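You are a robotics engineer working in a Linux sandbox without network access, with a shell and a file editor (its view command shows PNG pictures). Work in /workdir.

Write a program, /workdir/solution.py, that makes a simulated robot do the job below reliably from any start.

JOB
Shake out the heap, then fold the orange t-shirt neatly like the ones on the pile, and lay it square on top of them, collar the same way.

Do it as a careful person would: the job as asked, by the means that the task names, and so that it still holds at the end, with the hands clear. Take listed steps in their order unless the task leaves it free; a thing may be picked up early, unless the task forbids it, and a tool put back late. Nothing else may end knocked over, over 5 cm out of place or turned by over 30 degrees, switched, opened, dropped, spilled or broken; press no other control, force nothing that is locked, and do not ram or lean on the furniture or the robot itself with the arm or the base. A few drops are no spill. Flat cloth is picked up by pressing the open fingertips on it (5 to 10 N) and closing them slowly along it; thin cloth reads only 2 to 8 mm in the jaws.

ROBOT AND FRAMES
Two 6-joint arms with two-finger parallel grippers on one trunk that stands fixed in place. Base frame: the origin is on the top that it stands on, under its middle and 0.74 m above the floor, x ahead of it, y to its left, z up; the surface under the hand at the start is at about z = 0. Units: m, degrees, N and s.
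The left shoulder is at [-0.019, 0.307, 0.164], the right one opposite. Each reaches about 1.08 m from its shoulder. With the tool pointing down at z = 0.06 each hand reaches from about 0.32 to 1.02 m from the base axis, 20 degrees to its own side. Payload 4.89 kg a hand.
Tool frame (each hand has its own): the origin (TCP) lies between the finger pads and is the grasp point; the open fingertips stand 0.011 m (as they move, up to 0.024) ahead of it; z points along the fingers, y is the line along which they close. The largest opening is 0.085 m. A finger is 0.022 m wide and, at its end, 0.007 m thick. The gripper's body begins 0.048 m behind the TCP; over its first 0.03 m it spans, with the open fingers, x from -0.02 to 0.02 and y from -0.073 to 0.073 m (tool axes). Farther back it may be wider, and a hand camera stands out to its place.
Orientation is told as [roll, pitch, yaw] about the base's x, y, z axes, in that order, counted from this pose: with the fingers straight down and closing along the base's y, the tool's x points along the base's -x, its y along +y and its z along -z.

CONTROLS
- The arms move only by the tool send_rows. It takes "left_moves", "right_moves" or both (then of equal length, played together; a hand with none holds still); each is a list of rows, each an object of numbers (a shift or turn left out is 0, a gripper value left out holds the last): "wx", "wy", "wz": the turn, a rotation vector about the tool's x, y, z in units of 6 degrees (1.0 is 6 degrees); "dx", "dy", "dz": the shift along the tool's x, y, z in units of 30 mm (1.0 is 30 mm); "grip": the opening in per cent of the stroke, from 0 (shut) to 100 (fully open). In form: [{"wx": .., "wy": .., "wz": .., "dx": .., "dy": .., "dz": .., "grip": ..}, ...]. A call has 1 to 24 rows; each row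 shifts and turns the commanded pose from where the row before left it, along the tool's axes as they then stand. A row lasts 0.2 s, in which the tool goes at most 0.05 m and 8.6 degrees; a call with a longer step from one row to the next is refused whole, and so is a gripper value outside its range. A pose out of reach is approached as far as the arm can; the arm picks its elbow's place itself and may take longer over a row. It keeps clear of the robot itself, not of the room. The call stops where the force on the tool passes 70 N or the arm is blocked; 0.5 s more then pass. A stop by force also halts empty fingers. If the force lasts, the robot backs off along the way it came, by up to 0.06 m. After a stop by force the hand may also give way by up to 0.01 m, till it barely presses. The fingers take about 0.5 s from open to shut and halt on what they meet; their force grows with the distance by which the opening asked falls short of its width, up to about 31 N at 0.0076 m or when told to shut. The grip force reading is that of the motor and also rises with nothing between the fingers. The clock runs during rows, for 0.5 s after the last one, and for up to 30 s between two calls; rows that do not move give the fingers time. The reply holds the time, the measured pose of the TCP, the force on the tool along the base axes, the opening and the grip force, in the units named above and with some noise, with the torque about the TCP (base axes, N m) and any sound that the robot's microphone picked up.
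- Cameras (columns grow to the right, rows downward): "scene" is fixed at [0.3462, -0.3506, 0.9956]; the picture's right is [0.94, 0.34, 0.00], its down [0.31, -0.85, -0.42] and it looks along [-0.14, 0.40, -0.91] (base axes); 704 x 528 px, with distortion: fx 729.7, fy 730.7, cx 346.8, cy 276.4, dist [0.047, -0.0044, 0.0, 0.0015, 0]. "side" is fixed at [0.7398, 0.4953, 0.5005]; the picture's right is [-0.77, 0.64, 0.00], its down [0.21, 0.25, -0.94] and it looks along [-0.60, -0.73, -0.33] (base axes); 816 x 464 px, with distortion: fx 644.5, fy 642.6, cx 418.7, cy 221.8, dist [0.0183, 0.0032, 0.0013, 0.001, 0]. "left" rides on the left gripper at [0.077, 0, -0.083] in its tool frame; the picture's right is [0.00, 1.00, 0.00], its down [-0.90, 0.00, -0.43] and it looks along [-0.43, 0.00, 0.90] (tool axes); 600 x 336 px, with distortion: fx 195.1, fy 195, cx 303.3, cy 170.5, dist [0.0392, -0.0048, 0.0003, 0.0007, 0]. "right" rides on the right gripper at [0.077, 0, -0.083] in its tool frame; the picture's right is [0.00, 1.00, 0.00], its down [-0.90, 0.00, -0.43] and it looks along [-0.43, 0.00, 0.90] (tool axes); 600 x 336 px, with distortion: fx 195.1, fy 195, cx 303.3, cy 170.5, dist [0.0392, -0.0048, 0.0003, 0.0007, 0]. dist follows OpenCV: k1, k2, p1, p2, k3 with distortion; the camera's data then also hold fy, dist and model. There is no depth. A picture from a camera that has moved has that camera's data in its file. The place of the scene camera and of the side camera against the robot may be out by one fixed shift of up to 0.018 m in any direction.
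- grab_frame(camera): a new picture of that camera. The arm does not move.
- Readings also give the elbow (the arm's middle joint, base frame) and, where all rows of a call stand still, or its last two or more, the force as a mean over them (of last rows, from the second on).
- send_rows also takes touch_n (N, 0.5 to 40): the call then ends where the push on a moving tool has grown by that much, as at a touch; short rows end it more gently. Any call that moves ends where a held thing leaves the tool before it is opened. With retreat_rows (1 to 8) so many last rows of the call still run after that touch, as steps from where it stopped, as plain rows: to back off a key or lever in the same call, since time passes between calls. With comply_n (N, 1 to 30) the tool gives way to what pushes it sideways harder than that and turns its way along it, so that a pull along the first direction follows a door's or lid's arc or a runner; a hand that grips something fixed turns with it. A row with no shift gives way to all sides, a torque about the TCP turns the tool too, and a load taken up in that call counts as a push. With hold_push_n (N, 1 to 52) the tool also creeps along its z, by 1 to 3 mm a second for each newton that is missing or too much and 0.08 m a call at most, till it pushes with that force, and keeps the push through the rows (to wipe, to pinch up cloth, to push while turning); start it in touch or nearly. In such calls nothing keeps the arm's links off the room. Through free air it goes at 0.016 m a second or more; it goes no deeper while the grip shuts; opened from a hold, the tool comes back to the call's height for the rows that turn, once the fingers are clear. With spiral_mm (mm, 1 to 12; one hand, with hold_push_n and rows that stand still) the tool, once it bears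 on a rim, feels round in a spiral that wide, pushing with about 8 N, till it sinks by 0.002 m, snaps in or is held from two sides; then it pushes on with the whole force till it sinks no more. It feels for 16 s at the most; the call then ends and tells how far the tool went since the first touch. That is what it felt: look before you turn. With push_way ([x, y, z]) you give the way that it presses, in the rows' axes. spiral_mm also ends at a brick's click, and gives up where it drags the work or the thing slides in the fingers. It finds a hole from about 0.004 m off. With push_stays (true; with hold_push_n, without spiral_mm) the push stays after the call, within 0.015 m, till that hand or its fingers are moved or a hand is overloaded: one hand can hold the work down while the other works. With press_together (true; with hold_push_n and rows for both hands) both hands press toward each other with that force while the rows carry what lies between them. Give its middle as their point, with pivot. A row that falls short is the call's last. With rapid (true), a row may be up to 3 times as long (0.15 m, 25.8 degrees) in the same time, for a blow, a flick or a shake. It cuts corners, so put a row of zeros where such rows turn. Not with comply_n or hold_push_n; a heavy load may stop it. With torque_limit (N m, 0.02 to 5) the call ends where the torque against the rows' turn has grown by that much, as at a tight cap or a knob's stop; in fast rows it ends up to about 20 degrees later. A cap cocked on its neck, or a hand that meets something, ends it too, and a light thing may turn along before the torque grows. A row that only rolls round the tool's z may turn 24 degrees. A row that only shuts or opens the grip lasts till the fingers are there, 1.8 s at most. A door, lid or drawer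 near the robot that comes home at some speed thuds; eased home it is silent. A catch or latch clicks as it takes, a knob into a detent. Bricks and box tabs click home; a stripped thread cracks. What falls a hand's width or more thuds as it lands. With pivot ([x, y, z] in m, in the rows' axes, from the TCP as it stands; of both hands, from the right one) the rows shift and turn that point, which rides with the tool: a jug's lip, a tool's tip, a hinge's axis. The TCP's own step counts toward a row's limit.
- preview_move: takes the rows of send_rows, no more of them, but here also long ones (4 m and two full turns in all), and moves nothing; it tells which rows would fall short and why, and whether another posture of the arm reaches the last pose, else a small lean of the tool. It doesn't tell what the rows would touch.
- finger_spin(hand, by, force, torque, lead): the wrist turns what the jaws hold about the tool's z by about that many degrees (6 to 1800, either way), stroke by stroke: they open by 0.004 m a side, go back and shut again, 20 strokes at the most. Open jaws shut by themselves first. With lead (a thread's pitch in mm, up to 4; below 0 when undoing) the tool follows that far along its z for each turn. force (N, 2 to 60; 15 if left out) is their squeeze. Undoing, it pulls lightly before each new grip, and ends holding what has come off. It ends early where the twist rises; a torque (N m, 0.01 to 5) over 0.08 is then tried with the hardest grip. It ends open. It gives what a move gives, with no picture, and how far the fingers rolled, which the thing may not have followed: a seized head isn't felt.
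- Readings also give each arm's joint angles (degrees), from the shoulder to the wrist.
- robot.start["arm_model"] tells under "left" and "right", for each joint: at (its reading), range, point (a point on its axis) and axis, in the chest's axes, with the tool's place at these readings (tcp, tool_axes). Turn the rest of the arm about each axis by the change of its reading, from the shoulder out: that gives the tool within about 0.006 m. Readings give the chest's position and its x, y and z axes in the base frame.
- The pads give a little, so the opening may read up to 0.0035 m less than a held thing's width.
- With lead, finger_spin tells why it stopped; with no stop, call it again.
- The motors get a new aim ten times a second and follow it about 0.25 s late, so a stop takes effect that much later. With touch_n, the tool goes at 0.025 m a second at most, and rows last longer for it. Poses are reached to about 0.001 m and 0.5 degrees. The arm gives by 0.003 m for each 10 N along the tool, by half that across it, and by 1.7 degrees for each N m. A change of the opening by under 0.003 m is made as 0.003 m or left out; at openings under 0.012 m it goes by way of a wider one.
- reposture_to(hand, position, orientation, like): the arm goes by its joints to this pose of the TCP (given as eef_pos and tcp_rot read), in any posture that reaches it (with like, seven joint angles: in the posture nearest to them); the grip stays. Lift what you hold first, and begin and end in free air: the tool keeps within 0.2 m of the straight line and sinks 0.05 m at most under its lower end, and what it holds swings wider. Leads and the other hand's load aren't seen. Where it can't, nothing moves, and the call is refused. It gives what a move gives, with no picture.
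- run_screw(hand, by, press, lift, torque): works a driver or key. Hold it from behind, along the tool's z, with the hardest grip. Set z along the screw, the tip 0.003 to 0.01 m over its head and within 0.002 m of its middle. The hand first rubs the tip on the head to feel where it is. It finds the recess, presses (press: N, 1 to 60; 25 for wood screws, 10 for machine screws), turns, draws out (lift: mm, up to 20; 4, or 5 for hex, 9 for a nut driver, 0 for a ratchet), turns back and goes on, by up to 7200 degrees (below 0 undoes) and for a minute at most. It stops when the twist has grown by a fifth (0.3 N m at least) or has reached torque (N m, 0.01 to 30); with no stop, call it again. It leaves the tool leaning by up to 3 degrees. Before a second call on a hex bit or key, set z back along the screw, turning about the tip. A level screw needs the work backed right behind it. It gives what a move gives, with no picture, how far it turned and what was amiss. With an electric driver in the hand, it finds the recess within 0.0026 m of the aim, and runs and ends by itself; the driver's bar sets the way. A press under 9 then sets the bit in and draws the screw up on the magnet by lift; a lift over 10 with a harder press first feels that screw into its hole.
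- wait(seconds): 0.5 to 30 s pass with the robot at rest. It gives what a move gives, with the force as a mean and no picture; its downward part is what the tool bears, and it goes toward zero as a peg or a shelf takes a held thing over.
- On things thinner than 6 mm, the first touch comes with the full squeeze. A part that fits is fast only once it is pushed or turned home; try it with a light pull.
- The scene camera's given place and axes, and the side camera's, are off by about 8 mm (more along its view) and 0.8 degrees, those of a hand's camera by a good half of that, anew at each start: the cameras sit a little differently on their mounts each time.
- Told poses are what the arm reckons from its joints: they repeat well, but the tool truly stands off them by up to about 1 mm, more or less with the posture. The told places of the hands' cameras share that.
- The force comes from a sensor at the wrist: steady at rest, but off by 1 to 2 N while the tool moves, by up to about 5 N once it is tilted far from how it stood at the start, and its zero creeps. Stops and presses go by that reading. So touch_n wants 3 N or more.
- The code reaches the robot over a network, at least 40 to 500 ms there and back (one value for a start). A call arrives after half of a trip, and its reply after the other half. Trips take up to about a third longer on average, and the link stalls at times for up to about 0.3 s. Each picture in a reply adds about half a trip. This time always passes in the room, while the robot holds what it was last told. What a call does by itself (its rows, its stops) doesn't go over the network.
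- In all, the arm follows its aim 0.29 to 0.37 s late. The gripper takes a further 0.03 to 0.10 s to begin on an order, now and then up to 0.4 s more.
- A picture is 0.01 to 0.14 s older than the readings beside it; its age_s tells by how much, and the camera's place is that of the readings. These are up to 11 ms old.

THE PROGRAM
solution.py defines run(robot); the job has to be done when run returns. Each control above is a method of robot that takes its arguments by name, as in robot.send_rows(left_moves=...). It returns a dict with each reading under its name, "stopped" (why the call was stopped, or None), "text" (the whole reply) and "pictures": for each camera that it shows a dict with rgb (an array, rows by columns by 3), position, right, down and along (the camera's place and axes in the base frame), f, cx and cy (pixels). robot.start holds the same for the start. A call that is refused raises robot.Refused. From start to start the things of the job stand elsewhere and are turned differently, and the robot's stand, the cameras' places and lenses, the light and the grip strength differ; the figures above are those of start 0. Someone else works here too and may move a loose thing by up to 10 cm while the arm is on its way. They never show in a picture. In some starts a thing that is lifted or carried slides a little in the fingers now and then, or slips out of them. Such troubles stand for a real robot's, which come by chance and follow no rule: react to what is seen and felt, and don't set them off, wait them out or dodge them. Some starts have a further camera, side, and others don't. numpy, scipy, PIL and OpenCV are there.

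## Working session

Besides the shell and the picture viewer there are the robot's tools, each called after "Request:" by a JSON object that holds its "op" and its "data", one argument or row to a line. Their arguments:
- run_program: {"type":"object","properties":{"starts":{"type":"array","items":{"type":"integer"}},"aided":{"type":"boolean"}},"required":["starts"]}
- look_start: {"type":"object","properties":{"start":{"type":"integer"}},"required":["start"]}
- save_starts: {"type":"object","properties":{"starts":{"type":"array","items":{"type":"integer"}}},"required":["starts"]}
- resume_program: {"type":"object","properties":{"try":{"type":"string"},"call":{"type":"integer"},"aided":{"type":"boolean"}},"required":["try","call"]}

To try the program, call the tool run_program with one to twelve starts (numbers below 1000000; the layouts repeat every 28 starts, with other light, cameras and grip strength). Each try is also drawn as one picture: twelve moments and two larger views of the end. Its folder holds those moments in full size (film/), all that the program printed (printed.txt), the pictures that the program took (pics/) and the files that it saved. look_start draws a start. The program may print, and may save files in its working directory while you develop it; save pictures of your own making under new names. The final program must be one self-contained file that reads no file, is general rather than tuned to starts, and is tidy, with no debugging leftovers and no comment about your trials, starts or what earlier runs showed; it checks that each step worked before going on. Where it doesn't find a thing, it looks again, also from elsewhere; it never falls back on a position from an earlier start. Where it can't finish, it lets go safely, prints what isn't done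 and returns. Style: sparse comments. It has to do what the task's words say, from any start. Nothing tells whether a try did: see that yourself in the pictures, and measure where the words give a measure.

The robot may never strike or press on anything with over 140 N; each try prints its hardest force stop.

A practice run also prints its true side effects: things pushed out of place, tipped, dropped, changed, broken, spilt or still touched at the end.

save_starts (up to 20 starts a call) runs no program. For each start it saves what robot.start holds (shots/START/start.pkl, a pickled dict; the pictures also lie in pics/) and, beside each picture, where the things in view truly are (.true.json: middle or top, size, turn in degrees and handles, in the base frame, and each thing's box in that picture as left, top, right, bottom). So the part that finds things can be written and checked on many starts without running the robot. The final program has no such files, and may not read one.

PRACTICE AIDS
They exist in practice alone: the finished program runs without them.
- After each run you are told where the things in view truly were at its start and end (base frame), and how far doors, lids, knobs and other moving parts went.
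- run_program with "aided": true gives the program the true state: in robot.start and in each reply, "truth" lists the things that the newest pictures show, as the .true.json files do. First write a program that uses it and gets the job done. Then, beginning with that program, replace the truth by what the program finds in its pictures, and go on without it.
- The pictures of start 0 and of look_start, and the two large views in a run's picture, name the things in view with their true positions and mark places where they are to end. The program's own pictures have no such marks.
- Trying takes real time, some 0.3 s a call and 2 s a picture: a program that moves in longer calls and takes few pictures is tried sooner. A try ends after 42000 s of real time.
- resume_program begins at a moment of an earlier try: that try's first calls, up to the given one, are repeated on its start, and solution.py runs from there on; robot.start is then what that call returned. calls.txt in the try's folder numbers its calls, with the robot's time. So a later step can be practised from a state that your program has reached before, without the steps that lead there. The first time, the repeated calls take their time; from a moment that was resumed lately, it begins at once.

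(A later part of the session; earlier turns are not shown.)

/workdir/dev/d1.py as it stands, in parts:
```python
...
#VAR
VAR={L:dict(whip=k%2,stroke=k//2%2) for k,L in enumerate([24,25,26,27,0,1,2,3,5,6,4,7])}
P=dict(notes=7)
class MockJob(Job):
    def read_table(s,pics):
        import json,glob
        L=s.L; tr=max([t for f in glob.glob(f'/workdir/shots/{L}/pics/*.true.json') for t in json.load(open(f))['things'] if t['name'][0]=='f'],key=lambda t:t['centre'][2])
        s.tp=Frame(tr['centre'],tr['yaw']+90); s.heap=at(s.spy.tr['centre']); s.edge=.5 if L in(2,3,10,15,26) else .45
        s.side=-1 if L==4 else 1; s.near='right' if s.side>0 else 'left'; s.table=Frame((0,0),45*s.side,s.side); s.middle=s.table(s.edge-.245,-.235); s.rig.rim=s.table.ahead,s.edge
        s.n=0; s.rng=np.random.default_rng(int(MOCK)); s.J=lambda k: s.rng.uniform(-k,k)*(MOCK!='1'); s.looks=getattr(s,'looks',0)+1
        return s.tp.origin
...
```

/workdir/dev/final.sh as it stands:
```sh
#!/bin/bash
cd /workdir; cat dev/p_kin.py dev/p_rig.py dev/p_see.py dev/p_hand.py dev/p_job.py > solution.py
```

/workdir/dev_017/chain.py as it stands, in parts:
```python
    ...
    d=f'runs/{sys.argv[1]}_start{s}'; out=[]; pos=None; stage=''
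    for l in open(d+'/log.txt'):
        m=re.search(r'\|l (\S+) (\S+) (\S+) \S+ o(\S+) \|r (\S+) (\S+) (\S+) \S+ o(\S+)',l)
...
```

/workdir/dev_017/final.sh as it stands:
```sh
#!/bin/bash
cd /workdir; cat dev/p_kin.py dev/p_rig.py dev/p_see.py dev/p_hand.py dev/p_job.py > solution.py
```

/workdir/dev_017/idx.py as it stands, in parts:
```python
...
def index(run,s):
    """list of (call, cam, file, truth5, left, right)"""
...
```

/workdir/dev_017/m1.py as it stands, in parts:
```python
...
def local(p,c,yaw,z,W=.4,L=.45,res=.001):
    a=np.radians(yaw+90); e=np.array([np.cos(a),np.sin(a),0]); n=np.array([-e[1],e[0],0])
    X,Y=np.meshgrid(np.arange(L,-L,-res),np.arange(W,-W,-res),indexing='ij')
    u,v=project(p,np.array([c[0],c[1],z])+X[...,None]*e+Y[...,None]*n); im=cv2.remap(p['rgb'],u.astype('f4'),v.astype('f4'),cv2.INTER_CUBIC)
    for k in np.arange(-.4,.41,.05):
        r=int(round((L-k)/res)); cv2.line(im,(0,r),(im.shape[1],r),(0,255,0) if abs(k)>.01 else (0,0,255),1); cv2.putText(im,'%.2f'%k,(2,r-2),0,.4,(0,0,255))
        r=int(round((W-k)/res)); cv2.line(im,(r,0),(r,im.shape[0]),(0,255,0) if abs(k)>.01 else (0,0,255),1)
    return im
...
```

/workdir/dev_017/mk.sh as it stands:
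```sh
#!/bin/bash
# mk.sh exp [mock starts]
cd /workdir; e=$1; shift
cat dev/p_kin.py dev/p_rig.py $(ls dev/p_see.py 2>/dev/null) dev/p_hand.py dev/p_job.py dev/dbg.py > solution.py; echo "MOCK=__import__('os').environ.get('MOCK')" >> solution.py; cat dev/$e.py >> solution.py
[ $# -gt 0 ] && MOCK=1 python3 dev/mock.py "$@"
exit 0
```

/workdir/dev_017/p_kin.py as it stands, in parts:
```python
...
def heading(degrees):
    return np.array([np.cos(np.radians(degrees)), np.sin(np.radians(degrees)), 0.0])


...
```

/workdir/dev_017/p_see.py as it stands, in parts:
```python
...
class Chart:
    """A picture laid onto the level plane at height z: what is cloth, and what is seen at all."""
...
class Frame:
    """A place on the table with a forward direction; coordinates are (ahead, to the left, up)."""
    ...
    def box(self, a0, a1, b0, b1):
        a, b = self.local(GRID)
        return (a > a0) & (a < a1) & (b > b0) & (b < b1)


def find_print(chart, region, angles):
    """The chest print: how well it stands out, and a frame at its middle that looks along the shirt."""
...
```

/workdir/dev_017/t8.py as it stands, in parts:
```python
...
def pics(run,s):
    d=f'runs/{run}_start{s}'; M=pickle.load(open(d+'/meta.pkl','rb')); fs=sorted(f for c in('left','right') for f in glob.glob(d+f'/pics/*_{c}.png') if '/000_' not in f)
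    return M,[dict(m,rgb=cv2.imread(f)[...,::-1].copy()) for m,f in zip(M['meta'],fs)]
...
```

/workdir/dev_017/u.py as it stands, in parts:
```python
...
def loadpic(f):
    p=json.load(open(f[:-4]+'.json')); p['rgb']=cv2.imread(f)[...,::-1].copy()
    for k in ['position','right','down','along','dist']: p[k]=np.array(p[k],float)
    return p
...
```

```bash
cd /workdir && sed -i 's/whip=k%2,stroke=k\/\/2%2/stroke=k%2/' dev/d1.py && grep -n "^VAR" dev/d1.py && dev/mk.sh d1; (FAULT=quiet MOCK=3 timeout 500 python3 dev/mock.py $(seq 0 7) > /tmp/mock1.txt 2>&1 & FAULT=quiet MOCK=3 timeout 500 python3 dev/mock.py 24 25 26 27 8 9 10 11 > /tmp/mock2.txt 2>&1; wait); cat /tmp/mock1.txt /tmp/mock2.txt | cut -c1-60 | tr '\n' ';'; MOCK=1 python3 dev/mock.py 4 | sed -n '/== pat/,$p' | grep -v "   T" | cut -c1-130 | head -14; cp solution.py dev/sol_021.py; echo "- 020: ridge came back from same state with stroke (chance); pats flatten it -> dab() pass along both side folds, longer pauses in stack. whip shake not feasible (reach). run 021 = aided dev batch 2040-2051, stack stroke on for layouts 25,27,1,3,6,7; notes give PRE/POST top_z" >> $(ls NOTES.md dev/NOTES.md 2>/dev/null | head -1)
```

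```text
2:VAR={}
4:VAR={L:dict(stroke=k%2) for k,L in enumerate([24,25,26,27,0,1,2,3,5,6,4,7])}
0 t=205 ok;1 t=205 ok;2 t=205 ok;3 t=206 ok;4 t=200 ok;5 t=205 ok;6 t=205 ok;7 t=206 ok;24 t=205 ok;25 t=205 ok;26 t=205 ok;27 t=205 ok;8 t=205 ok;9 t=206 ok;10 t=205 ok;11 t=206 ok;== pat
 72 send17 rapid t=172.1 r=6  |l 0.493 0.501 0.400 F0.0,0.0,0.0 o85.0 |r 0.420 -0.500 0.380 F0.0,0.0,0.0 o40.0 open [0.12]
 73 grab_frame left
 74 send5 rapid t=174.6 r=6  |l 0.389 0.613 0.120 F0.0,0.0,0.0 o45.0 |r 0.420 -0.500 0.380 F0.0,0.0,0.0 o40.0 open [0.12]
 75 send22 t=179.9 r=6  |l 0.527 0.554 0.120 F0.0,0.0,0.0 o45.0 |r 0.420 -0.500 0.380 F0.0,0.0,0.0 o40.0 open [0.12]
 76 send22 t=185.2 r=6  |l 0.624 0.513 0.170 F0.0,0.0,0.0 o45.0 |r 0.420 -0.500 0.380 F0.0,0.0,0.0 o40.0 open [0.12]
 77 send6 rapid t=187.3 r=6  |l 0.317 0.444 0.120 F0.0,0.0,0.0 o45.0 |r 0.420 -0.500 0.380 F0.0,0.0,0.0 o40.0 open [0.12]
 78 send22 t=192.6 r=6  |l 0.455 0.385 0.120 F0.0,0.0,0.0 o45.0 |r 0.420 -0.500 0.380 F0.0,0.0,0.0 o40.0 open [0.12]
 79 send22 t=197.9 r=6  |l 0.552 0.344 0.170 F0.0,0.0,0.0 o45.0 |r 0.420 -0.500 0.380 F0.0,0.0,0.0 o40.0 open [0.12]
 80 send3 rapid t=199.4 r=6  |l 0.493 0.501 0.400 F0.0,0.0,0.0 o85.0 |r 0.420 -0.500 0.380 F0.0,0.0,0.0 o40.0 open [0.12]
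 81 grab_frame left
== check
4 t=200 ok
```

Request:
{"op": "run_program", "data": {
  "starts": [2040,2041,2042,2043,2044,2045,2046,2047,2048,2049,2050,2051],
  "aided": true
}}

```text
start 2040: the program ran to its end; ended at 217 s after 77 calls; force stops 0; side effects: none; picture: runs/021_start2040/film.png
truly, at the start (base frame, m): orange t-shirt middle [0.22, -0.123, 0.044], its own corners (two of the hem, then the upper outer ends) [[0.28, -0.051, 0.004], [0.225, -0.144, 0.002], [0.188, 0.022, 0.012], [0.311, -0.116, 0.001]], the middle of its top edge [0.12, -0.178, 0.005], 12% lying open; folded orange t-shirt middle [0.577, -0.398, 0.029], turned -35.0 degrees; folded orange t-shirt middle [0.57, -0.388, 0.009], turned -37.0 degrees
truly, at the end (base frame, m): orange t-shirt middle [0.561, -0.425, 0.049], its own corners (two of the hem, then the upper outer ends) [[0.618, -0.278, 0.041], [0.655, -0.344, 0.041], [0.533, -0.374, 0.04], [0.629, -0.382, 0.047]], the middle of its top edge [0.675, -0.277, 0.041], 30% lying open; folded orange t-shirt middle [0.577, -0.398, 0.029], turned -35.0 degrees; folded orange t-shirt middle [0.57, -0.388, 0.009], turned -37.0 degrees
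24 t=215 PRE 0.083; POST 0.076; ok

start 2041: the program ran to its end; ended at 215 s after 78 calls; force stops 0; side effects: none; picture: runs/021_start2041/film.png
truly, at the start (base frame, m): orange t-shirt middle [0.22, -0.123, 0.044], its own corners (two of the hem, then the upper outer ends) [[0.28, -0.051, 0.004], [0.225, -0.144, 0.002], [0.188, 0.022, 0.012], [0.311, -0.116, 0.001]], the middle of its top edge [0.12, -0.178, 0.005], 12% lying open; folded orange t-shirt middle [0.521, -0.393, 0.029], turned -37.0 degrees; folded orange t-shirt middle [0.515, -0.383, 0.009], turned -40.0 degrees
truly, at the end (base frame, m): orange t-shirt middle [0.511, -0.411, 0.05], its own corners (two of the hem, then the upper outer ends) [[0.565, -0.259, 0.041], [0.605, -0.322, 0.041], [0.497, -0.345, 0.04], [0.57, -0.414, 0.049]], the middle of its top edge [0.618, -0.263, 0.041], 29% lying open; folded orange t-shirt middle [0.521, -0.393, 0.029], turned -37.0 degrees; folded orange t-shirt middle [0.515, -0.383, 0.009], turned -40.0 degrees
25 t=212 PRE 0.095; POST 0.081; ok

start 2042: the program ran to its end; ended at 256 s after 89 calls; force stops 0; side effects: none; picture: runs/021_start2042/film.png
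truly, at the start (base frame, m): orange t-shirt middle [0.22, -0.052, 0.044], its own corners (two of the hem, then the upper outer ends) [[0.28, 0.02, 0.004], [0.225, -0.073, 0.002], [0.188, 0.093, 0.012], [0.311, -0.046, 0.001]], the middle of its top edge [0.12, -0.108, 0.005], 12% lying open; folded orange t-shirt middle [0.578, -0.254, 0.029], turned -33.0 degrees; folded orange t-shirt middle [0.572, -0.246, 0.009], turned -35.0 degrees
truly, at the end (base frame, m): orange t-shirt middle [0.565, -0.29, 0.05], its own corners (two of the hem, then the upper outer ends) [[0.623, -0.15, 0.041], [0.657, -0.209, 0.041], [0.551, -0.238, 0.04], [0.633, -0.269, 0.049]], the middle of its top edge [0.67, -0.142, 0.041], 30% lying open; folded orange t-shirt middle [0.579, -0.271, 0.029], turned -34.0 degrees; folded orange t-shirt middle [0.572, -0.255, 0.009], turned -36.0 degrees
26 t=254 PRE 0.097; POST 0.081; ok

start 2043: the program ran to its end; ended at 235 s after 77 calls; force stops 0; side effects: none; picture: runs/021_start2043/film.png
truly, at the start (base frame, m): orange t-shirt middle [0.22, -0.123, 0.044], its own corners (two of the hem, then the upper outer ends) [[0.28, -0.051, 0.004], [0.225, -0.144, 0.002], [0.188, 0.022, 0.012], [0.311, -0.116, 0.001]], the middle of its top edge [0.12, -0.178, 0.005], 12% lying open; folded orange t-shirt middle [0.566, -0.374, 0.029], turned -46.0 degrees; folded orange t-shirt middle [0.568, -0.369, 0.009], turned -48.0 degrees
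truly, at the end (base frame, m): orange t-shirt middle [0.551, -0.394, 0.05], its own corners (two of the hem, then the upper outer ends) [[0.622, -0.249, 0.041], [0.643, -0.326, 0.041], [0.537, -0.335, 0.04], [0.623, -0.385, 0.048]], the middle of its top edge [0.687, -0.267, 0.041], 29% lying open; folded orange t-shirt middle [0.566, -0.374, 0.029], turned -46.0 degrees; folded orange t-shirt middle [0.569, -0.369, 0.009], turned -48.0 degrees
27 t=232 PRE 0.095; POST 0.081; ok

start 2044: the program ran to its end; ended at 241 s after 78 calls; force stops 0; side effects: none; picture: runs/021_start2044/film.png
truly, at the start (base frame, m): orange t-shirt middle [0.22, -0.123, 0.044], its own corners (two of the hem, then the upper outer ends) [[0.28, -0.051, 0.004], [0.225, -0.144, 0.002], [0.188, 0.022, 0.012], [0.311, -0.116, 0.001]], the middle of its top edge [0.12, -0.178, 0.005], 12% lying open; folded orange t-shirt middle [0.578, -0.368, 0.029], turned -49.0 degrees; folded orange t-shirt middle [0.583, -0.366, 0.009], turned -52.0 degrees
truly, at the end (base frame, m): orange t-shirt middle [0.564, -0.385, 0.05], its own corners (two of the hem, then the upper outer ends) [[0.65, -0.267, 0.042], [0.672, -0.327, 0.041], [0.561, -0.327, 0.04], [0.624, -0.383, 0.056]], the middle of its top edge [0.701, -0.259, 0.041], 30% lying open; folded orange t-shirt middle [0.578, -0.368, 0.029], turned -49.0 degrees; folded orange t-shirt middle [0.583, -0.366, 0.009], turned -52.0 degrees
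0 t=238 PRE 0.103; POST 0.083; ok

start 2045: the program ran to its end; ended at 236 s after 78 calls; force stops 0; side effects: none; picture: runs/021_start2045/film.png
truly, at the start (base frame, m): orange t-shirt middle [0.22, -0.123, 0.044], its own corners (two of the hem, then the upper outer ends) [[0.28, -0.051, 0.004], [0.225, -0.144, 0.002], [0.188, 0.022, 0.012], [0.311, -0.116, 0.001]], the middle of its top edge [0.12, -0.178, 0.005], 12% lying open; folded orange t-shirt middle [0.548, -0.406, 0.029], turned -34.0 degrees; folded orange t-shirt middle [0.541, -0.397, 0.009], turned -37.0 degrees
truly, at the end (base frame, m): orange t-shirt middle [0.538, -0.424, 0.051], its own corners (two of the hem, then the upper outer ends) [[0.574, -0.27, 0.051], [0.63, -0.344, 0.041], [0.534, -0.361, 0.04], [0.585, -0.414, 0.061]], the middle of its top edge [0.637, -0.266, 0.041], 30% lying open; folded orange t-shirt middle [0.548, -0.406, 0.029], turned -34.0 degrees; folded orange t-shirt middle [0.541, -0.397, 0.009], turned -37.0 degrees
1 t=232 PRE 0.080; POST 0.072; ok

start 2046: the program ran to its end; ended at 267 s after 89 calls; force stops 0; side effects: none; picture: runs/021_start2046/film.png
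truly, at the start (base frame, m): orange t-shirt middle [0.22, -0.052, 0.044], its own corners (two of the hem, then the upper outer ends) [[0.28, 0.02, 0.004], [0.225, -0.073, 0.002], [0.188, 0.093, 0.012], [0.311, -0.046, 0.001]], the middle of its top edge [0.12, -0.108, 0.005], 12% lying open; folded orange t-shirt middle [0.589, -0.248, 0.029], turned -30.0 degrees; folded orange t-shirt middle [0.585, -0.243, 0.009], turned -32.0 degrees
truly, at the end (base frame, m): orange t-shirt middle [0.578, -0.281, 0.05], its own corners (two of the hem, then the upper outer ends) [[0.639, -0.149, 0.041], [0.689, -0.191, 0.041], [0.552, -0.233, 0.04], [0.636, -0.234, 0.054]], the middle of its top edge [0.679, -0.129, 0.041], 30% lying open; folded orange t-shirt middle [0.592, -0.266, 0.029], turned -31.0 degrees; folded orange t-shirt middle [0.586, -0.254, 0.009], turned -33.0 degrees
2 t=264 PRE 0.090; POST 0.076; ok

start 2047: the program ran to its end; ended at 233 s after 78 calls; force stops 0; side effects: none; picture: runs/021_start2047/film.png
truly, at the start (base frame, m): orange t-shirt middle [0.22, -0.052, 0.044], its own corners (two of the hem, then the upper outer ends) [[0.28, 0.02, 0.004], [0.225, -0.073, 0.002], [0.188, 0.093, 0.012], [0.311, -0.046, 0.001]], the middle of its top edge [0.12, -0.108, 0.005], 12% lying open; folded orange t-shirt middle [0.565, -0.341, 0.029], turned -45.0 degrees; folded orange t-shirt middle [0.567, -0.335, 0.009], turned -47.0 degrees
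truly, at the end (base frame, m): orange t-shirt middle [0.546, -0.363, 0.05], its own corners (two of the hem, then the upper outer ends) [[0.634, -0.241, 0.041], [0.677, -0.305, 0.041], [0.534, -0.313, 0.04], [0.607, -0.358, 0.049]], the middle of its top edge [0.678, -0.243, 0.043], 29% lying open; folded orange t-shirt middle [0.565, -0.341, 0.029], turned -45.0 degrees; folded orange t-shirt middle [0.567, -0.335, 0.009], turned -47.0 degrees
3 t=229 PRE 0.094; POST 0.076; ok

start 2048: the program ran to its end; ended at 221 s after 78 calls; force stops 0; side effects: none; picture: runs/021_start2048/film.png
truly, at the start (base frame, m): orange t-shirt middle [0.194, 0.149, 0.044], its own corners (two of the hem, then the upper outer ends) [[0.122, 0.21, 0.004], [0.215, 0.155, 0.002], [0.048, 0.117, 0.012], [0.187, 0.24, 0.001]], the middle of its top edge [0.249, 0.049, 0.005], 12% lying open; folded orange t-shirt middle [0.441, 0.491, 0.029], turned 67.0 degrees; folded orange t-shirt middle [0.442, 0.491, 0.009], turned 64.0 degrees
truly, at the end (base frame, m): orange t-shirt middle [0.465, 0.475, 0.051], its own corners (two of the hem, then the upper outer ends) [[0.323, 0.507, 0.041], [0.374, 0.529, 0.041], [0.437, 0.415, 0.04], [0.422, 0.544, 0.054]], the middle of its top edge [0.302, 0.564, 0.041], 28% lying open; folded orange t-shirt middle [0.441, 0.491, 0.029], turned 67.0 degrees; folded orange t-shirt middle [0.442, 0.491, 0.009], turned 64.0 degrees
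4 t=218 PRE 0.106; POST 0.090; ok

start 2049: the program ran to its end; ended at 221 s after 77 calls; force stops 0; side effects: none; picture: runs/021_start2049/film.png
truly, at the start (base frame, m): orange t-shirt middle [0.22, -0.123, 0.044], its own corners (two of the hem, then the upper outer ends) [[0.28, -0.051, 0.004], [0.225, -0.144, 0.002], [0.188, 0.022, 0.012], [0.311, -0.116, 0.001]], the middle of its top edge [0.12, -0.178, 0.005], 12% lying open; folded orange t-shirt middle [0.593, -0.359, 0.029], turned -23.0 degrees; folded orange t-shirt middle [0.594, -0.361, 0.009], turned -25.0 degrees
truly, at the end (base frame, m): orange t-shirt middle [0.579, -0.384, 0.049], its own corners (two of the hem, then the upper outer ends) [[0.601, -0.234, 0.049], [0.647, -0.285, 0.041], [0.545, -0.312, 0.04], [0.618, -0.347, 0.056]], the middle of its top edge [0.647, -0.213, 0.041], 30% lying open; folded orange t-shirt middle [0.593, -0.359, 0.029], turned -23.0 degrees; folded orange t-shirt middle [0.594, -0.361, 0.009], turned -25.0 degrees
5 t=218 PRE 0.097; POST 0.076; ok

start 2050: the program ran to its end; ended at 216 s after 78 calls; force stops 0; side effects: none; picture: runs/021_start2050/film.png
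truly, at the start (base frame, m): orange t-shirt middle [0.22, -0.123, 0.044], its own corners (two of the hem, then the upper outer ends) [[0.28, -0.051, 0.004], [0.225, -0.144, 0.002], [0.188, 0.022, 0.012], [0.311, -0.116, 0.001]], the middle of its top edge [0.12, -0.178, 0.005], 12% lying open; folded orange t-shirt middle [0.549, -0.305, 0.029], turned -55.0 degrees; folded orange t-shirt middle [0.55, -0.301, 0.009], turned -57.0 degrees
truly, at the end (base frame, m): orange t-shirt middle [0.535, -0.342, 0.05], its own corners (two of the hem, then the upper outer ends) [[0.646, -0.206, 0.049], [0.672, -0.298, 0.041], [0.526, -0.296, 0.04], [0.604, -0.351, 0.049]], the middle of its top edge [0.691, -0.258, 0.044], 30% lying open; folded orange t-shirt middle [0.546, -0.335, 0.029], turned -59.0 degrees; folded orange t-shirt middle [0.544, -0.32, 0.009], turned -61.0 degrees
6 t=213 PRE 0.088; POST 0.073; ok

start 2051: the program ran to its end; ended at 226 s after 79 calls; force stops 0; side effects: none; picture: runs/021_start2051/film.png
truly, at the start (base frame, m): orange t-shirt middle [0.22, -0.123, 0.044], its own corners (two of the hem, then the upper outer ends) [[0.28, -0.051, 0.004], [0.225, -0.144, 0.002], [0.188, 0.022, 0.012], [0.311, -0.116, 0.001]], the middle of its top edge [0.12, -0.178, 0.005], 12% lying open; folded orange t-shirt middle [0.61, -0.35, 0.029], turned -43.0 degrees; folded orange t-shirt middle [0.61, -0.343, 0.009], turned -46.0 degrees
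truly, at the end (base frame, m): orange t-shirt middle [0.591, -0.37, 0.05], its own corners (two of the hem, then the upper outer ends) [[0.667, -0.221, 0.041], [0.679, -0.298, 0.041], [0.574, -0.323, 0.04], [0.651, -0.36, 0.052]], the middle of its top edge [0.724, -0.24, 0.041], 29% lying open; folded orange t-shirt middle [0.61, -0.35, 0.029], turned -43.0 degrees; folded orange t-shirt middle [0.61, -0.343, 0.009], turned -46.0 degrees
7 t=224 PRE 0.090; POST 0.079; ok
```

```bash
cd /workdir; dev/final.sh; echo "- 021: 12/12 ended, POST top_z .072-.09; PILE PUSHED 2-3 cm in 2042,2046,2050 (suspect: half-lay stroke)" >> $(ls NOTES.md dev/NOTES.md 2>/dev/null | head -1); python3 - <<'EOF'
import sys; sys.path.insert(0,'dev')
from t8 import *
import pickle,re
for s in (2042,2046,2050):
    d=f'runs/021_start{s}'; m=pickle.load(open(d+'/meta.pkl','rb')); L=s%28
    tr=max([t for f in glob.glob(f'shots/{L}/pics/*.true.json') for t in json.load(open(f))['things'] if t['name'][0]=='f'],key=lambda t:t['centre'][2]); F=Frame(tr['centre'],tr['yaw']+90)
    log=open(d+'/log.txt').read(); seg=log[log.index('== halve'):log.index('== track_pile')]; l=[x for x in seg.split('\n') if 'send' in x][-1]
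    g=re.findall(r'\|[lr] (\S+) (\S+) (\S+)',l); back=heading(290)
    for p in g:
        p=np.array(p,float); print(s,'hand in pile frame',np.round(F.local(p),3),'outer finger after stroke',np.round(F.local(p+(.05+.027)*back),3))
    ps=[loadpic(f) for f in sorted(glob.glob(d+'/pics/*_right.png'))]
    for k in (-5,-4):
        c,mk=find_print(Chart(ps[k],.039),F.box(-.1,.1,-.1,.1),F.angle+np.arange(-14,15,2)); print('   pile print in pic',k,round(c,2),np.round(F.local(mk.origin),3))
EOF
```

```text
Traceback (most recent call last):
  File "<stdin>", line 7, in <module>
IndexError: list index out of range
```

```bash
cd /workdir && grep -n "stroke" dev/p_*.py dev/d1.py && wc -l solution.py && cat dev/final.sh dev/mk.sh
```

```text
dev/p_hand.py:200:    def release(self, hands, width=0.05, rise=0.1, stroke=None):
dev/p_hand.py:201:        """Let go and rise; a stroke on the way lays down the roll of cloth that stands between the fingers."""
dev/p_hand.py:206:        if stroke is not None:
dev/p_hand.py:207:            self.carry(*({h: self.tip(h) + 0.008 * UP + way for h in hands} for way in (0, stroke)), speed=0.08, square=False)
dev/p_job.py:342:        rig.release(HANDS, 0.04, stroke=0.05 * back.ahead)
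dev/d1.py:4:VAR={L:dict(stroke=k%2) for k,L in enumerate([24,25,26,27,0,1,2,3,5,6,4,7])}
dev/d1.py:88:    def release(hands,width=.05,rise=.1,stroke=None):
dev/d1.py:89:        if inspect.stack()[1].function=='stack' and not P.get('stroke',1): stroke=None
dev/d1.py:90:        release0(hands,width,rise,stroke)
1374 solution.py
#!/bin/bash
cd /workdir; cat dev/p_kin.py dev/p_rig.py dev/p_see.py dev/p_hand.py dev/p_job.py > solution.py
#!/bin/bash
# mk.sh exp [mock starts]
cd /workdir; e=$1; shift
cat dev/p_kin.py dev/p_rig.py $(ls dev/p_see.py 2>/dev/null) dev/p_hand.py dev/p_job.py dev/dbg.py > solution.py; echo "MOCK=__import__('os').environ.get('MOCK')" >> solution.py; cat dev/$e.py >> solution.py
[ $# -gt 0 ] && MOCK=1 python3 dev/mock.py "$@"
exit 0
```

```bash
cd /workdir && cat dev/p_job.py
```

```text
# ------------------------------------------------------------------- the job

HALF_FOLD = 0.195   # from the print to the half fold
SIDE_FOLD = 0.14    # from the shirt's middle to each side fold
REACH = 1.095       # from a shoulder to the fingertips, stretched out
INK = 0.11          # least contrast of the print


def again(step, *args):
    """Repeat a step, which looks anew each time, while its pinch misses."""
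    for _ in range(3):
        with contextlib.suppress(Missed):
            return step(*args)
    raise Failed("the cloth could not be pinched")


class Job:
    def __init__(self, robot):
        self.rig = Hands(robot)
        self.left_to_do = "the shirt is neither shaken out, folded nor on the pile"
        self.keeper, self.on_pile = "left", False

    # -- finding the things

    def pile_corners(self, margin=0.0):
        return self.pile(*np.array([[1, 1, -1, -1], [1, -1, 1, -1]]) * (self.size[:, None] / 2 + margin))

    def chart(self, pic, z=0.004, overhang=0.0):
        """A picture on the table's plane, without the pile and without what lies past the edge."""
        chart = Chart(pic, z)
        eye, corners = at(pic["position"]), self.pile_corners(0.015)
        outline = np.vstack([corners, eye + (corners - eye) * pic["position"][2] / (pic["position"][2] - self.top)])
        hidden = np.zeros(GRID.shape[:2], np.uint8)
        cv2.fillConvexPoly(hidden, cv2.convexHull(((outline[:, :2] - GRID[0, 0]) / CELL)[:, ::-1].astype(np.int32)), 1)
        free = (hidden == 0) & (self.table.local(GRID)[0] < self.edge + overhang)
        chart.cloth, chart.seen, chart.bare = chart.cloth & free, chart.seen & free, chart.bare & free
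        return chart

    def shirt(self, pic, z=0.004, region=True):
        found = patches(merged([self.chart(pic, z)])[0] & region)
        if not found:
            raise OutOfReach("the shirt is not in view")
        return found[0]

    def study(self, hand, place, read):
        """Read a picture of a place; if it does not show what it should, look again from elsewhere."""
        rig, out = self.rig, bearing(place - self.rig.arm[hand].base)
        rig.park(OTHER[hand])
        try:
            return read(rig.view(hand, place))
        except NotSeen:
            return read(rig.view(hand, place - 0.06 * heading(out), out + np.array([45, -45])))

    def survey(self):
        rig, pics = self.rig, []
        for retry, place in enumerate(((0.36, 0.2, 0.45), (0.46, 0.25, 0.55), (0.3, 0.3, 0.6))):
            spots = {h: np.array(place) * [1, rig.arm[h].side, 1] for h in HANDS}
            yaws = {h: bearing(spots[h] - rig.arm[h].base) for h in HANDS}
            with contextlib.suppress(Failed):
                rig.travel({h: (spots[h], spin(heading(yaws[h] - 90), -10) @ down(yaws[h])) for h in HANDS})
                pics += [rig.photo(h) for h in HANDS]
                pile = self.read_table(pics)
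                self.gauge(pile - 0.04 * retry * unit(pile))
                return self.feel_top()
            rig.forget()
        raise Failed("the table's edge, the pile and the heap were not all found")

    def read_table(self, pics):
        """Find the table's free edge and the heap; gives the pile's rough place."""
        found = patches(merged([Chart(pic, 0.03) for pic in pics[-2:]])[0], 0.015)
        if len(found) < 2:
            raise NotSeen("the pile and the heap are not both in view")
        contrast, normal, self.edge = table_edge([Chart(pic, 0.0) for pic in pics], GRID[found[0] | found[1]])
        if contrast < 0.006:
            raise NotSeen("the table's edge does not stand out")
        pile, self.heap = (at(GRID[patch].mean(0)) for patch in found[:2])
        self.side = 1 if np.cross(pile, normal)[2] > 0 else -1
        self.near = "right" if self.side > 0 else "left"
        self.table = Frame((0, 0), bearing(normal), self.side)
        self.middle = self.table(self.edge - 0.245, -0.235)
        self.rig.rim = normal, self.edge
        return pile

    def outline(self, pic):
        chart = Chart(pic, self.top)
        for patch in patches(chart.cloth, 0.05):
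            misfit, frame, length, width = fit_folded(chart.cloth, chart.bare, patch)
            contrast, mark = find_print(chart, patch, frame.angle + np.arange(-8, 9, 2))
            if misfit < 0.006 and contrast > INK:
                return frame, np.array([length, width]), mark
        raise NotSeen("the pile was not recognised")

    def gauge(self, place):
        """Measure the pile from three sides, which also gives its height and the camera's own error."""
        rig, hand = self.rig, self.near
        self.top, rig.bias[hand] = 0.03, np.zeros(3)
        out = bearing(place - rig.arm[hand].base)
        rig.park(OTHER[hand])
        first = rig.view(hand, place, out + self.side * np.array([90, 75, 60]))
        p, axes = rig.pose[hand]
        aside = [{hand: (p + 0.16 * heading(out + turn), axes)} for turn in (180, 135, -135, 0, 90, -90)]
        rig.travel(next(filter(rig.joints, aside), aside[0]))
        second = rig.photo(hand)
        eyes = at(first["position"] - second["position"])
        marks = self.outline(first)[2].origin - self.outline(second)[2].origin
        shrink = eyes @ eyes / (eyes @ (eyes - marks))
        self.top = float(np.clip(first["position"][2] - shrink * (first["position"][2] - self.top), 0.015, 0.1))
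        third = rig.view(hand, place, out - self.side * np.array([90, 75, 60]))
        error = self.outline(third)[0].origin - self.outline(first)[0].origin
        rig.bias[hand] = np.linalg.lstsq((axes - rig.pose[hand][1])[:2], error[:2], rcond=0.2)[0]
        self.pile, self.size, self.mark = self.outline(rig.unbiased(hand, third))
        self.held = 1 if self.pile.left @ self.pile.origin < 0 else -1

    def feel_top(self):
        """The pile's height by touch, which is surer than by sight."""
        level = self.rig.touch(self.near, self.pile.origin, self.top + 0.03, self.top - 0.015)
        self.level = np.clip(level, self.top - 0.01, self.top + 0.015)

    def read_top(self, pic, above=0.0):
        """The print that lies uppermost on the pile."""
        chart = Chart(pic, self.top + above)
        contrast, mark = find_print(chart, self.mark.box(-0.13, 0.13, -0.13, 0.13), self.mark.angle + np.arange(-30, 31, 2))
        if contrast < INK:
            raise NotSeen("no print shows on top of the pile")
        return mark

    def track_pile(self):
        """Look whether the pile still lies where it lay, and follow it if not."""
        mark = self.study(self.near, self.pile.origin, self.read_top)
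        turn = mark.angle - self.mark.angle
        if np.linalg.norm(mark.origin - self.mark.origin) > 0.009 or abs(turn) > 2.5:
            self.pile, self.mark = Frame(mark(*self.mark.local(self.pile.origin)), self.pile.angle + turn), mark

    def find_heap(self, hand):
        self.rig.park(OTHER[hand])
        for place in (self.heap, self.middle, self.table(0.1, -0.4), self.table(0.25, 0.1)):
            with contextlib.suppress(Failed):
                return self.shirt(self.rig.view(hand, place), 0.012)
        raise Failed("the shirt was not found on the table")

    # -- shaking out

    def pinch_tip(self, hand, patch, merit, bite, width):
        """Pinch the best tip of a patch that the hand can get at."""
        merit = merit.copy()
        for _ in range(6 * patch.any()):
            tip, out = extreme(patch, merit)
            spot = tip - bite * out
            fingers = spot + np.outer([-1, 1], out) * (width / 2 + 0.005)
            off_pile = (np.abs(self.pile.local(fingers)) - self.size[:, None] / 2).max(0).min()
            if off_pile > 0.012 and self.table.local(tip)[0] < self.edge - 0.02:
                with contextlib.suppress(OutOfReach):
                    return self.rig.pinch({hand: (spot, out)}, width)
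            merit[np.linalg.norm(GRID - tip[:2], axis=2) < 0.05] = merit.min()
        raise OutOfReach("the cloth lies out of reach")

    def take_heap(self, hand, way=None):
        """Pinch the part of the shirt that sticks out most, or else the one that lies farthest that way."""
        patch = self.find_heap(hand)
        self.heap = at(GRID[patch].mean(0))
        if way is None:
            thickest = CELL * ndimage.distance_transform_edt(patch).max()
            merit = CELL * ndimage.distance_transform_edt(~morph(patch, cv2.MORPH_OPEN, min(0.065, 0.8 * thickest)))
        else:
            merit = GRID @ way[:2]
        self.pinch_tip(hand, patch, merit, 0.014, 0.07)

    def take_back(self):
        """Pinch the shirt on the pile by a shoulder."""
        hand, frame = "right" if self.held > 0 else "left", self.pile
        with contextlib.suppress(NotSeen):
            frame = self.study(self.near, self.pile.origin, lambda pic: self.read_top(pic, 0.025))
        self.rig.park(OTHER[hand])
        self.rig.pinch({hand: (frame(0.1, 0.08 * self.held, self.level), frame.left)}, feel=True)

    def get_hold(self, sleeve):
        """Have the shirt in just one hand, the keeper."""
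        rig = self.rig
        if not any(rig.holds(h) for h in HANDS):
            for hand in HANDS:
                rig.free(hand)
            if self.on_pile:
                again(self.take_back)
            else:
                with contextlib.suppress(NotSeen):
                    self.track_pile()
                again(self.take_heap, *sleeve or (self.keeper,))
        self.on_pile, self.heap = False, self.middle
        if not rig.holds(self.keeper):
            self.keeper = OTHER[self.keeper]
        rig.free(OTHER[self.keeper])

    def take_tip(self):
        """Shake the shirt in one hand, trail it on the table, and pinch its end with the other."""
        rig, hand, other = self.rig, self.keeper, OTHER[self.keeper]
        way = Frame(self.middle, 55 * rig.arm[hand].side, rig.arm[hand].side)

        def trail(back, height, end):
            rig.park(other)
            rig.carry({hand: at(rig.tip(hand), max(rig.tip(hand)[2] + 0.02, 0.13))}, {hand: way(-0.02, 0, 0.82)}, speed=0.4)
            rig.shake((hand,))
            rig.carry({hand: way(back, 0, height)}, speed=0.3)
            rig.settle()
            rig.carry({hand: way(end - 0.16, 0, 0.27)}, {hand: way(end, 0, 0.245)})
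            again(pinch_end)

        def pinch_end():
            pic = rig.view(other, way(-0.1), avoid=capsules((way(-0.1), rig.tip(hand), 0.07)))
            merit = np.linalg.norm(GRID - rig.tip(hand)[:2], axis=2) - 0.45 * way.local(GRID)[1]
            self.pinch_tip(other, self.shirt(pic, region=way.box(-0.4, 0.4, -0.25, 0.25)), merit, 0.012, 0.045)

        try:
            trail(-0.26, 0.78, 0.46)
        except OutOfReach:
            trail(-0.24, 0.58, 0.27)

    def lower_end(self, *pics):
        """What lies on the table in front of the hands, and where the table is bare."""
        cloth, bare = merged([self.chart(pic) for pic in pics])
        cloth &= Frame(self.middle, 0).box(-0.25, 0.12, -0.36, 0.36)
        return np.any([np.zeros_like(cloth), *patches(cloth, 0.003)], 0), bare

    def spread(self):
        """Shake the shirt by its sleeves and lay it down so that its hem lies straight."""
        rig, ahead, other = self.rig, Frame(self.middle, 0), OTHER[self.keeper]
        side = rig.arm[other].side

        def lay_out():
            rig.lift(HANDS, 0.1)
            rig.bring(ahead, min(rig.span()[1], 0.62), (0.05, 0.6), speed=0.35)
            width = rig.stretch()
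            rig.shake(HANDS)
            rig.bring(ahead, width, (-0.1, 0.535), (0.1, 0.345), (0.22, 0.305))
            cloth, bare = self.lower_end(*(rig.photo(h) for h in HANDS))
            hem = width > 0.56 and find_hem(cloth, bare)
            return not hem and width > 0.63 and cloth.sum() * CELL ** 2 < 0.04, hem

        def pinch_corner():
            cloth, _ = self.lower_end(rig.view(other, ahead(-0.05)))
            a, b = ahead.local(GRID)
            self.pinch_tip(other, cloth, 0.25 * side * b - a - np.maximum(side * b - 0.1, 0), 0.02, 0.055)

        # Held diagonally, the shirt hangs short, with the free sleeve lowest.
        diagonal, hem = lay_out()
        if diagonal:
            rig.bring(ahead, rig.span()[1], (0.08, 0.55), (-0.09, 0.47), (0.05, 0.28))
            rig.carry({other: ahead(0.14, 0.2 * side, 0.09), self.keeper: ahead(0.2, -0.3 * side, 0.23)})
            rig.release((other,), 0.06)
            again(pinch_corner)
            _, hem = lay_out()
        if not hem:
            rig.bring(ahead, min(rig.span()[1], 0.4), (0.08, 0.42))
            rig.send()
            # The newer hold is the surer corner, and a twisted sleeve unwinds once it hangs free.
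            self.keeper = other
            raise Failed("the shirt did not open out")
        rig.bring(ahead, 0.3, (0.16, 0.18))
        rig.bring(ahead, 0.26, (0.14, 0.08))
        rig.release(HANDS, 0.06)

    def read_hem(self, pic):
        corners = find_hem(*self.lower_end(pic))
        if not corners:
            raise NotSeen("the hem does not lie straight")
        return corners

    def take_hem(self):
        left, right = self.study(OTHER[self.near], self.middle - [0.05, 0, 0], self.read_hem)
        hem = Frame(right, bearing(left - right) - 90)
        self.rig.pinch({"left": (left + 0.016 * hem.ahead - 0.022 * hem.left, hem.ahead), "right": (hem(0.016, 0.022), hem.ahead)})

    def lay_flat(self):
        """Shake the shirt by its hem and draw it out flat; gives the lane in which it ends up."""
        rig = self.rig
        beside = -self.table.local(self.pile_corners())[1].max()
        lane = Frame(self.table(self.edge, -np.clip(beside - 0.265, 0.17, 0.235)), self.table.angle)
        width, back = min(rig.span()[1], 0.43) - 0.005, max(-0.395, 0.05 - self.edge)
        rig.lift(HANDS, 0.1)
        rig.bring(lane, width, (back + 0.14, 0.73), speed=0.35)
        rig.shake(HANDS)
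        rig.settle()
        rig.bring(lane, width, (back, 0.69), (back, 0.66), (-0.08, 0.39), (0.15, 0.19))
        with contextlib.suppress(Failed):
            rig.bring(lane, width, (0.25, 0.09))
        rig.pause(3)
        rig.settle()
        # The shirt is longer than the table is deep: with the collar tucked under, little enough overhangs.
        rig.bring(lane, width, (0.15, 0.2), (-0.03, 0.45), (back + 0.16, 0.72), speed=0.35)
        rig.settle()
        rig.bring(lane, width, (back + 0.12, 0.7), (back, 0.595), speed=0.2)
        rig.settle()
        rig.bring(lane, width, (back + 0.25, 0.375), (0.15, 0.09), (0.085, -0.1))
        rig.release(HANDS, 0.05, 0.25)
        return lane

    # -- folding

    def read_flat(self, pic, lane):
        """The frame in the middle of the line for the half fold, looking to the hem."""
        chart = self.chart(pic)
        contrast, mark = find_print(chart, lane.box(-0.45, -HALF_FOLD - 0.02, -0.08, 0.08), lane.angle + np.arange(-14, 15, 2))
        if contrast < INK:
            raise NotSeen("the shirt does not lie with its print up", (OTHER[self.near], unit(-self.table.left - 0.4 * self.table.ahead)))
        return centred(chart, Frame(mark.origin + HALF_FOLD * lane.ahead, mark.angle), np.arange(-0.04, 0.05, 0.008))

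    def bench(self):
        """Where the half-folded shirt fits best between mast, pile, arms and table edge."""
        angle = self.table.angle + (self.side * 65 if self.held == self.side else 180)
        base = self.rig.arm[self.near].base
        body = np.mgrid[0:0.33:7j, -BODY:BODY:9j].reshape(2, -1)

        def margin(frame):
            a, b = frame.local((0.025, 0))
            ends = np.abs(self.pile.local(frame(*body))) - self.size[:, None] / 2
            return min(np.hypot(max(a - 0.37, 0), max(abs(b) - BODY, 0)) - 0.06,
                       np.linalg.norm(np.maximum(ends, 0), axis=0).min() - 0.02,
                       min(self.edge - self.table.local(frame(0, side * 0.17))[0] for side in (1, -1)),
                       (self.edge + 0.07 - max(self.table.local(frame(0.3, side * BODY))[0] for side in (1, -1))) / 2,
                       min(np.linalg.norm((frame(0, side * 0.19) - base)[:2]) for side in (1, -1)) - 0.265)

        return max((Frame((x, y), angle) for x in np.arange(0.25, 0.55, 0.01) for y in np.arange(-0.3, 0.3, 0.01)), key=margin)

    def halve(self, lane, bench):
        """Lift the shirt by the line of its half fold and lay it down with the collar half on top."""
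        rig, crease = self.rig, self.study(self.near, lane(-0.22), lambda pic: self.read_flat(pic, lane))
        back, width, hang = Frame(bench.origin, bench.angle + 180), 0.39, HALF_FOLD + 0.16

        def fold():
            rig.bring(rig.span()[0], width, (-0.01, 0.08), (-0.03, hang + 0.08), speed=0.3, square=False)
            rig.settle()
            rig.bring(back, width, (-0.2, hang + 0.1), speed=0.3, square=False)
            rig.shake(HANDS, 1, 0.08)
            rig.bring(back, width, (-hang - 0.04, hang + 0.04), square=False)
            rig.settle()
            rig.bring(back, width, (-hang - 0.01, hang - 0.01), (-0.22, 0.22), (-0.1, 0.11), (-0.035, 0.025), (-0.012, 0.012),
                      speed=0.2, square=False)

        rig.pinch({h: (crease(0, rig.arm[h].side * width / 2), crease.ahead) for h in HANDS}, play=10, then=fold)
        fold()
        rig.release(HANDS, 0.04, stroke=0.05 * back.ahead)

    def read_half(self, pic, bench):
        """A frame in the middle of the folded end that looks to the print, the way to the print, and the end's slant."""
        chart = self.chart(pic, 0.006, 0.05)
        contrast, mark = find_print(chart, bench.box(0.1, 0.27, -0.08, 0.08), bench.angle + np.arange(-14, 15, 2))
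        across = np.arange(-0.16, 0.161, 0.01)
        line = line_fit(across, 0.08 + border(chart, mark(np.full_like(across, -0.08), across), -mark.ahead, 0.2))
        if contrast < INK or line is None or abs(line[0] - HALF_FOLD) > 0.03 or abs(line[1]) > 0.16:
            raise NotSeen("the half fold did not come out flat and square", ("right", bench.left))
        angle = mark.angle + np.degrees(line[1]) * 2 / 3
        return Frame(mark.origin - line[0] * heading(angle), angle), line[0], line[1] / 3

    def stack(self, bench):
        """Lift the shirt by the line of one side fold; laying it on the pile folds both sides under."""
        rig, held, top = self.rig, self.held, self.level
        half, to_print, slant = self.study(self.near, bench(0.17, 0.03 * held), lambda pic: self.read_half(pic, bench))
        collar, inset, width = "left" if held > 0 else "right", 0.02 - slant * held * SIDE_FOLD, 0.25
        spots = {collar: half(inset + width, held * SIDE_FOLD), OTHER[collar]: half(inset, held * SIDE_FOLD)}
        by_print = self.pile.local(self.mark.origin)[0] - to_print
        middle = (by_print - self.size[0] / 2) / 2 + inset + width / 2 + 0.001
        lane = Frame(self.pile(middle, -held * self.size[1] / 2), self.pile.angle - 90 * held)
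        hang, over = 0.247, {collar: 0.015, OTHER[collar]: 0.031}

        def within_reach(h, ahead, height, aside=0.0):
            places = lane(ahead - np.arange(0, 0.2, 0.002), np.full(100, rig.arm[h].side * width / 2 + aside), top + height)
            return places[(np.linalg.norm(places - rig.arm[h].base, axis=1) < REACH).argmax()]

        # Where a hand cannot reach the far edge, the cloth is swung there, and drifts to that hand's side.
        lacks = {h: over[h] - lane.local(within_reach(h, over[h], hang + over[h]))[0] for h in HANDS}
        short, drift = max(lacks.values()), 0.26 * (lacks["left"] - lacks["right"])

        def outward(by):
            return {h: within_reach(h, over[h] - by, hang + over[h] + by, -drift) for h in HANDS}

        def homeward(t, bow):
            ahead, height = (0.019 - self.size[1]) * t, 0.028 * t + bow
            return {h: within_reach(h, ahead + over[h] * (1 - t), height + (hang + over[h]) * (1 - t), drift * (t - 1)) for h in HANDS}

        def fold():
            rig.bring(rig.span()[0], width, (0.02, 0.1), (0.08, 0.56), speed=0.3, square=False)
            rig.shake(HANDS, 1, 0.06)
            rig.settle()
            rig.bring(lane, width, (-0.22, top + 0.53), square=False)
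            rig.pause(7)
            rig.settle()
            rig.carry(outward(0.21), *([outward(short)] if short > 0.004 else []), outward(0), speed=max(0.16, 7 * short), square=False)
            rig.pause(4)
            rig.settle()
            rig.carry(homeward(0.2, -0.0105), homeward(0.5, 0.0075), homeward(0.8, 0.015), homeward(1, 0), speed=0.12, square=False)

        rig.pinch({h: (spots[h], half.left) for h in HANDS}, play=10, then=fold, thick=collar)
        fold()
        rig.send()
        self.on_pile = True
        rig.release(HANDS, 0.04, 0.12, -0.05 * lane.ahead)

    def pat(self):
        """Pat down both side folds, working towards the folded end, whose corners stand up."""
        self.rig.park(OTHER[self.near])
        along = np.array([0.27, 0.21, 0.16, 0.12, 0.09, 0.065, 0.04, 0.015]) - self.size[0] / 2
        for side in (-self.held, self.held):
            with contextlib.suppress(Failed):
                self.rig.dab(self.near, self.pile(along, side * (self.size[1] / 2 - 0.045), self.level + 0.015))

    def check(self, pic):
        """The print has to lie over that of the pile, with no cloth beyond the pile's outline."""
        mark, (a, b) = self.read_top(pic, 0.025), self.size / 2 + 0.03
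        around = self.pile.box(-a - 0.08, a + 0.08, -b - 0.08, b + 0.08) & ~self.pile.box(-a, a, -b, b)
        beyond = patches(Chart(pic, self.top + 0.025).cloth & around, 0.0004)
        if np.abs(self.mark.local(mark.origin)).max() > 0.028 or abs(mark.angle - self.mark.angle) > 8 or beyond:
            raise NotSeen("the shirt does not lie neat and square on the pile")

    # -- the whole

    def attempt(self, sleeve):
        self.get_hold(sleeve)
        self.left_to_do = "the shirt is neither shaken out, folded nor on the pile"
        self.take_tip()
        self.spread()
        again(self.take_hem)
        lane, bench = self.lay_flat(), self.bench()
        self.left_to_do = "the shirt is not folded and not on the pile"
        again(self.halve, lane, bench)
        self.track_pile()
        again(self.stack, bench)
        self.left_to_do = "the shirt is on the pile, but not neatly"
        self.pat()
        self.study(self.near, self.pile.origin, self.check)

    def let_go(self):
        """Set down whatever is held in the middle of the table, and clear the hands away."""
        rig = self.rig
        with contextlib.suppress(Failed):
            rig.forget()
            for hand in [h for h in HANDS if rig.holds(h)][:1]:
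                rig.free(OTHER[hand])
                rig.park(OTHER[hand])
                rig.carry({hand: rig.tip(hand) + 0.15 * UP}, {hand: at(self.middle, 0.8)}, {hand: at(self.middle, 0.12)})
                rig.send()
        for hand in HANDS:
            with contextlib.suppress(Failed):
                rig.forget()
                rig.free(hand)
                rig.park(hand)
                rig.send()

    def run(self):
        self.survey()
        sleeve = None
        for setbacks in itertools.count(1):
            began = self.rig.clock()
            try:
                return self.attempt(sleeve)
            except Failed as trouble:
                if setbacks > 15 or self.rig.clock() > 1200:
                    raise
                print("Starting over:", trouble)
                sleeve = trouble.sleeve
            if self.rig.clock() < began + 8 or setbacks % 7 == 0:
                self.let_go()
                self.keeper = OTHER[self.keeper]
            self.rig.forget()


def run(robot):
    job = Job(robot)
    try:
        job.run()
    except Failed as trouble:
        job.let_go()
        print(f"Not done: {job.left_to_do} ({trouble}).")
```

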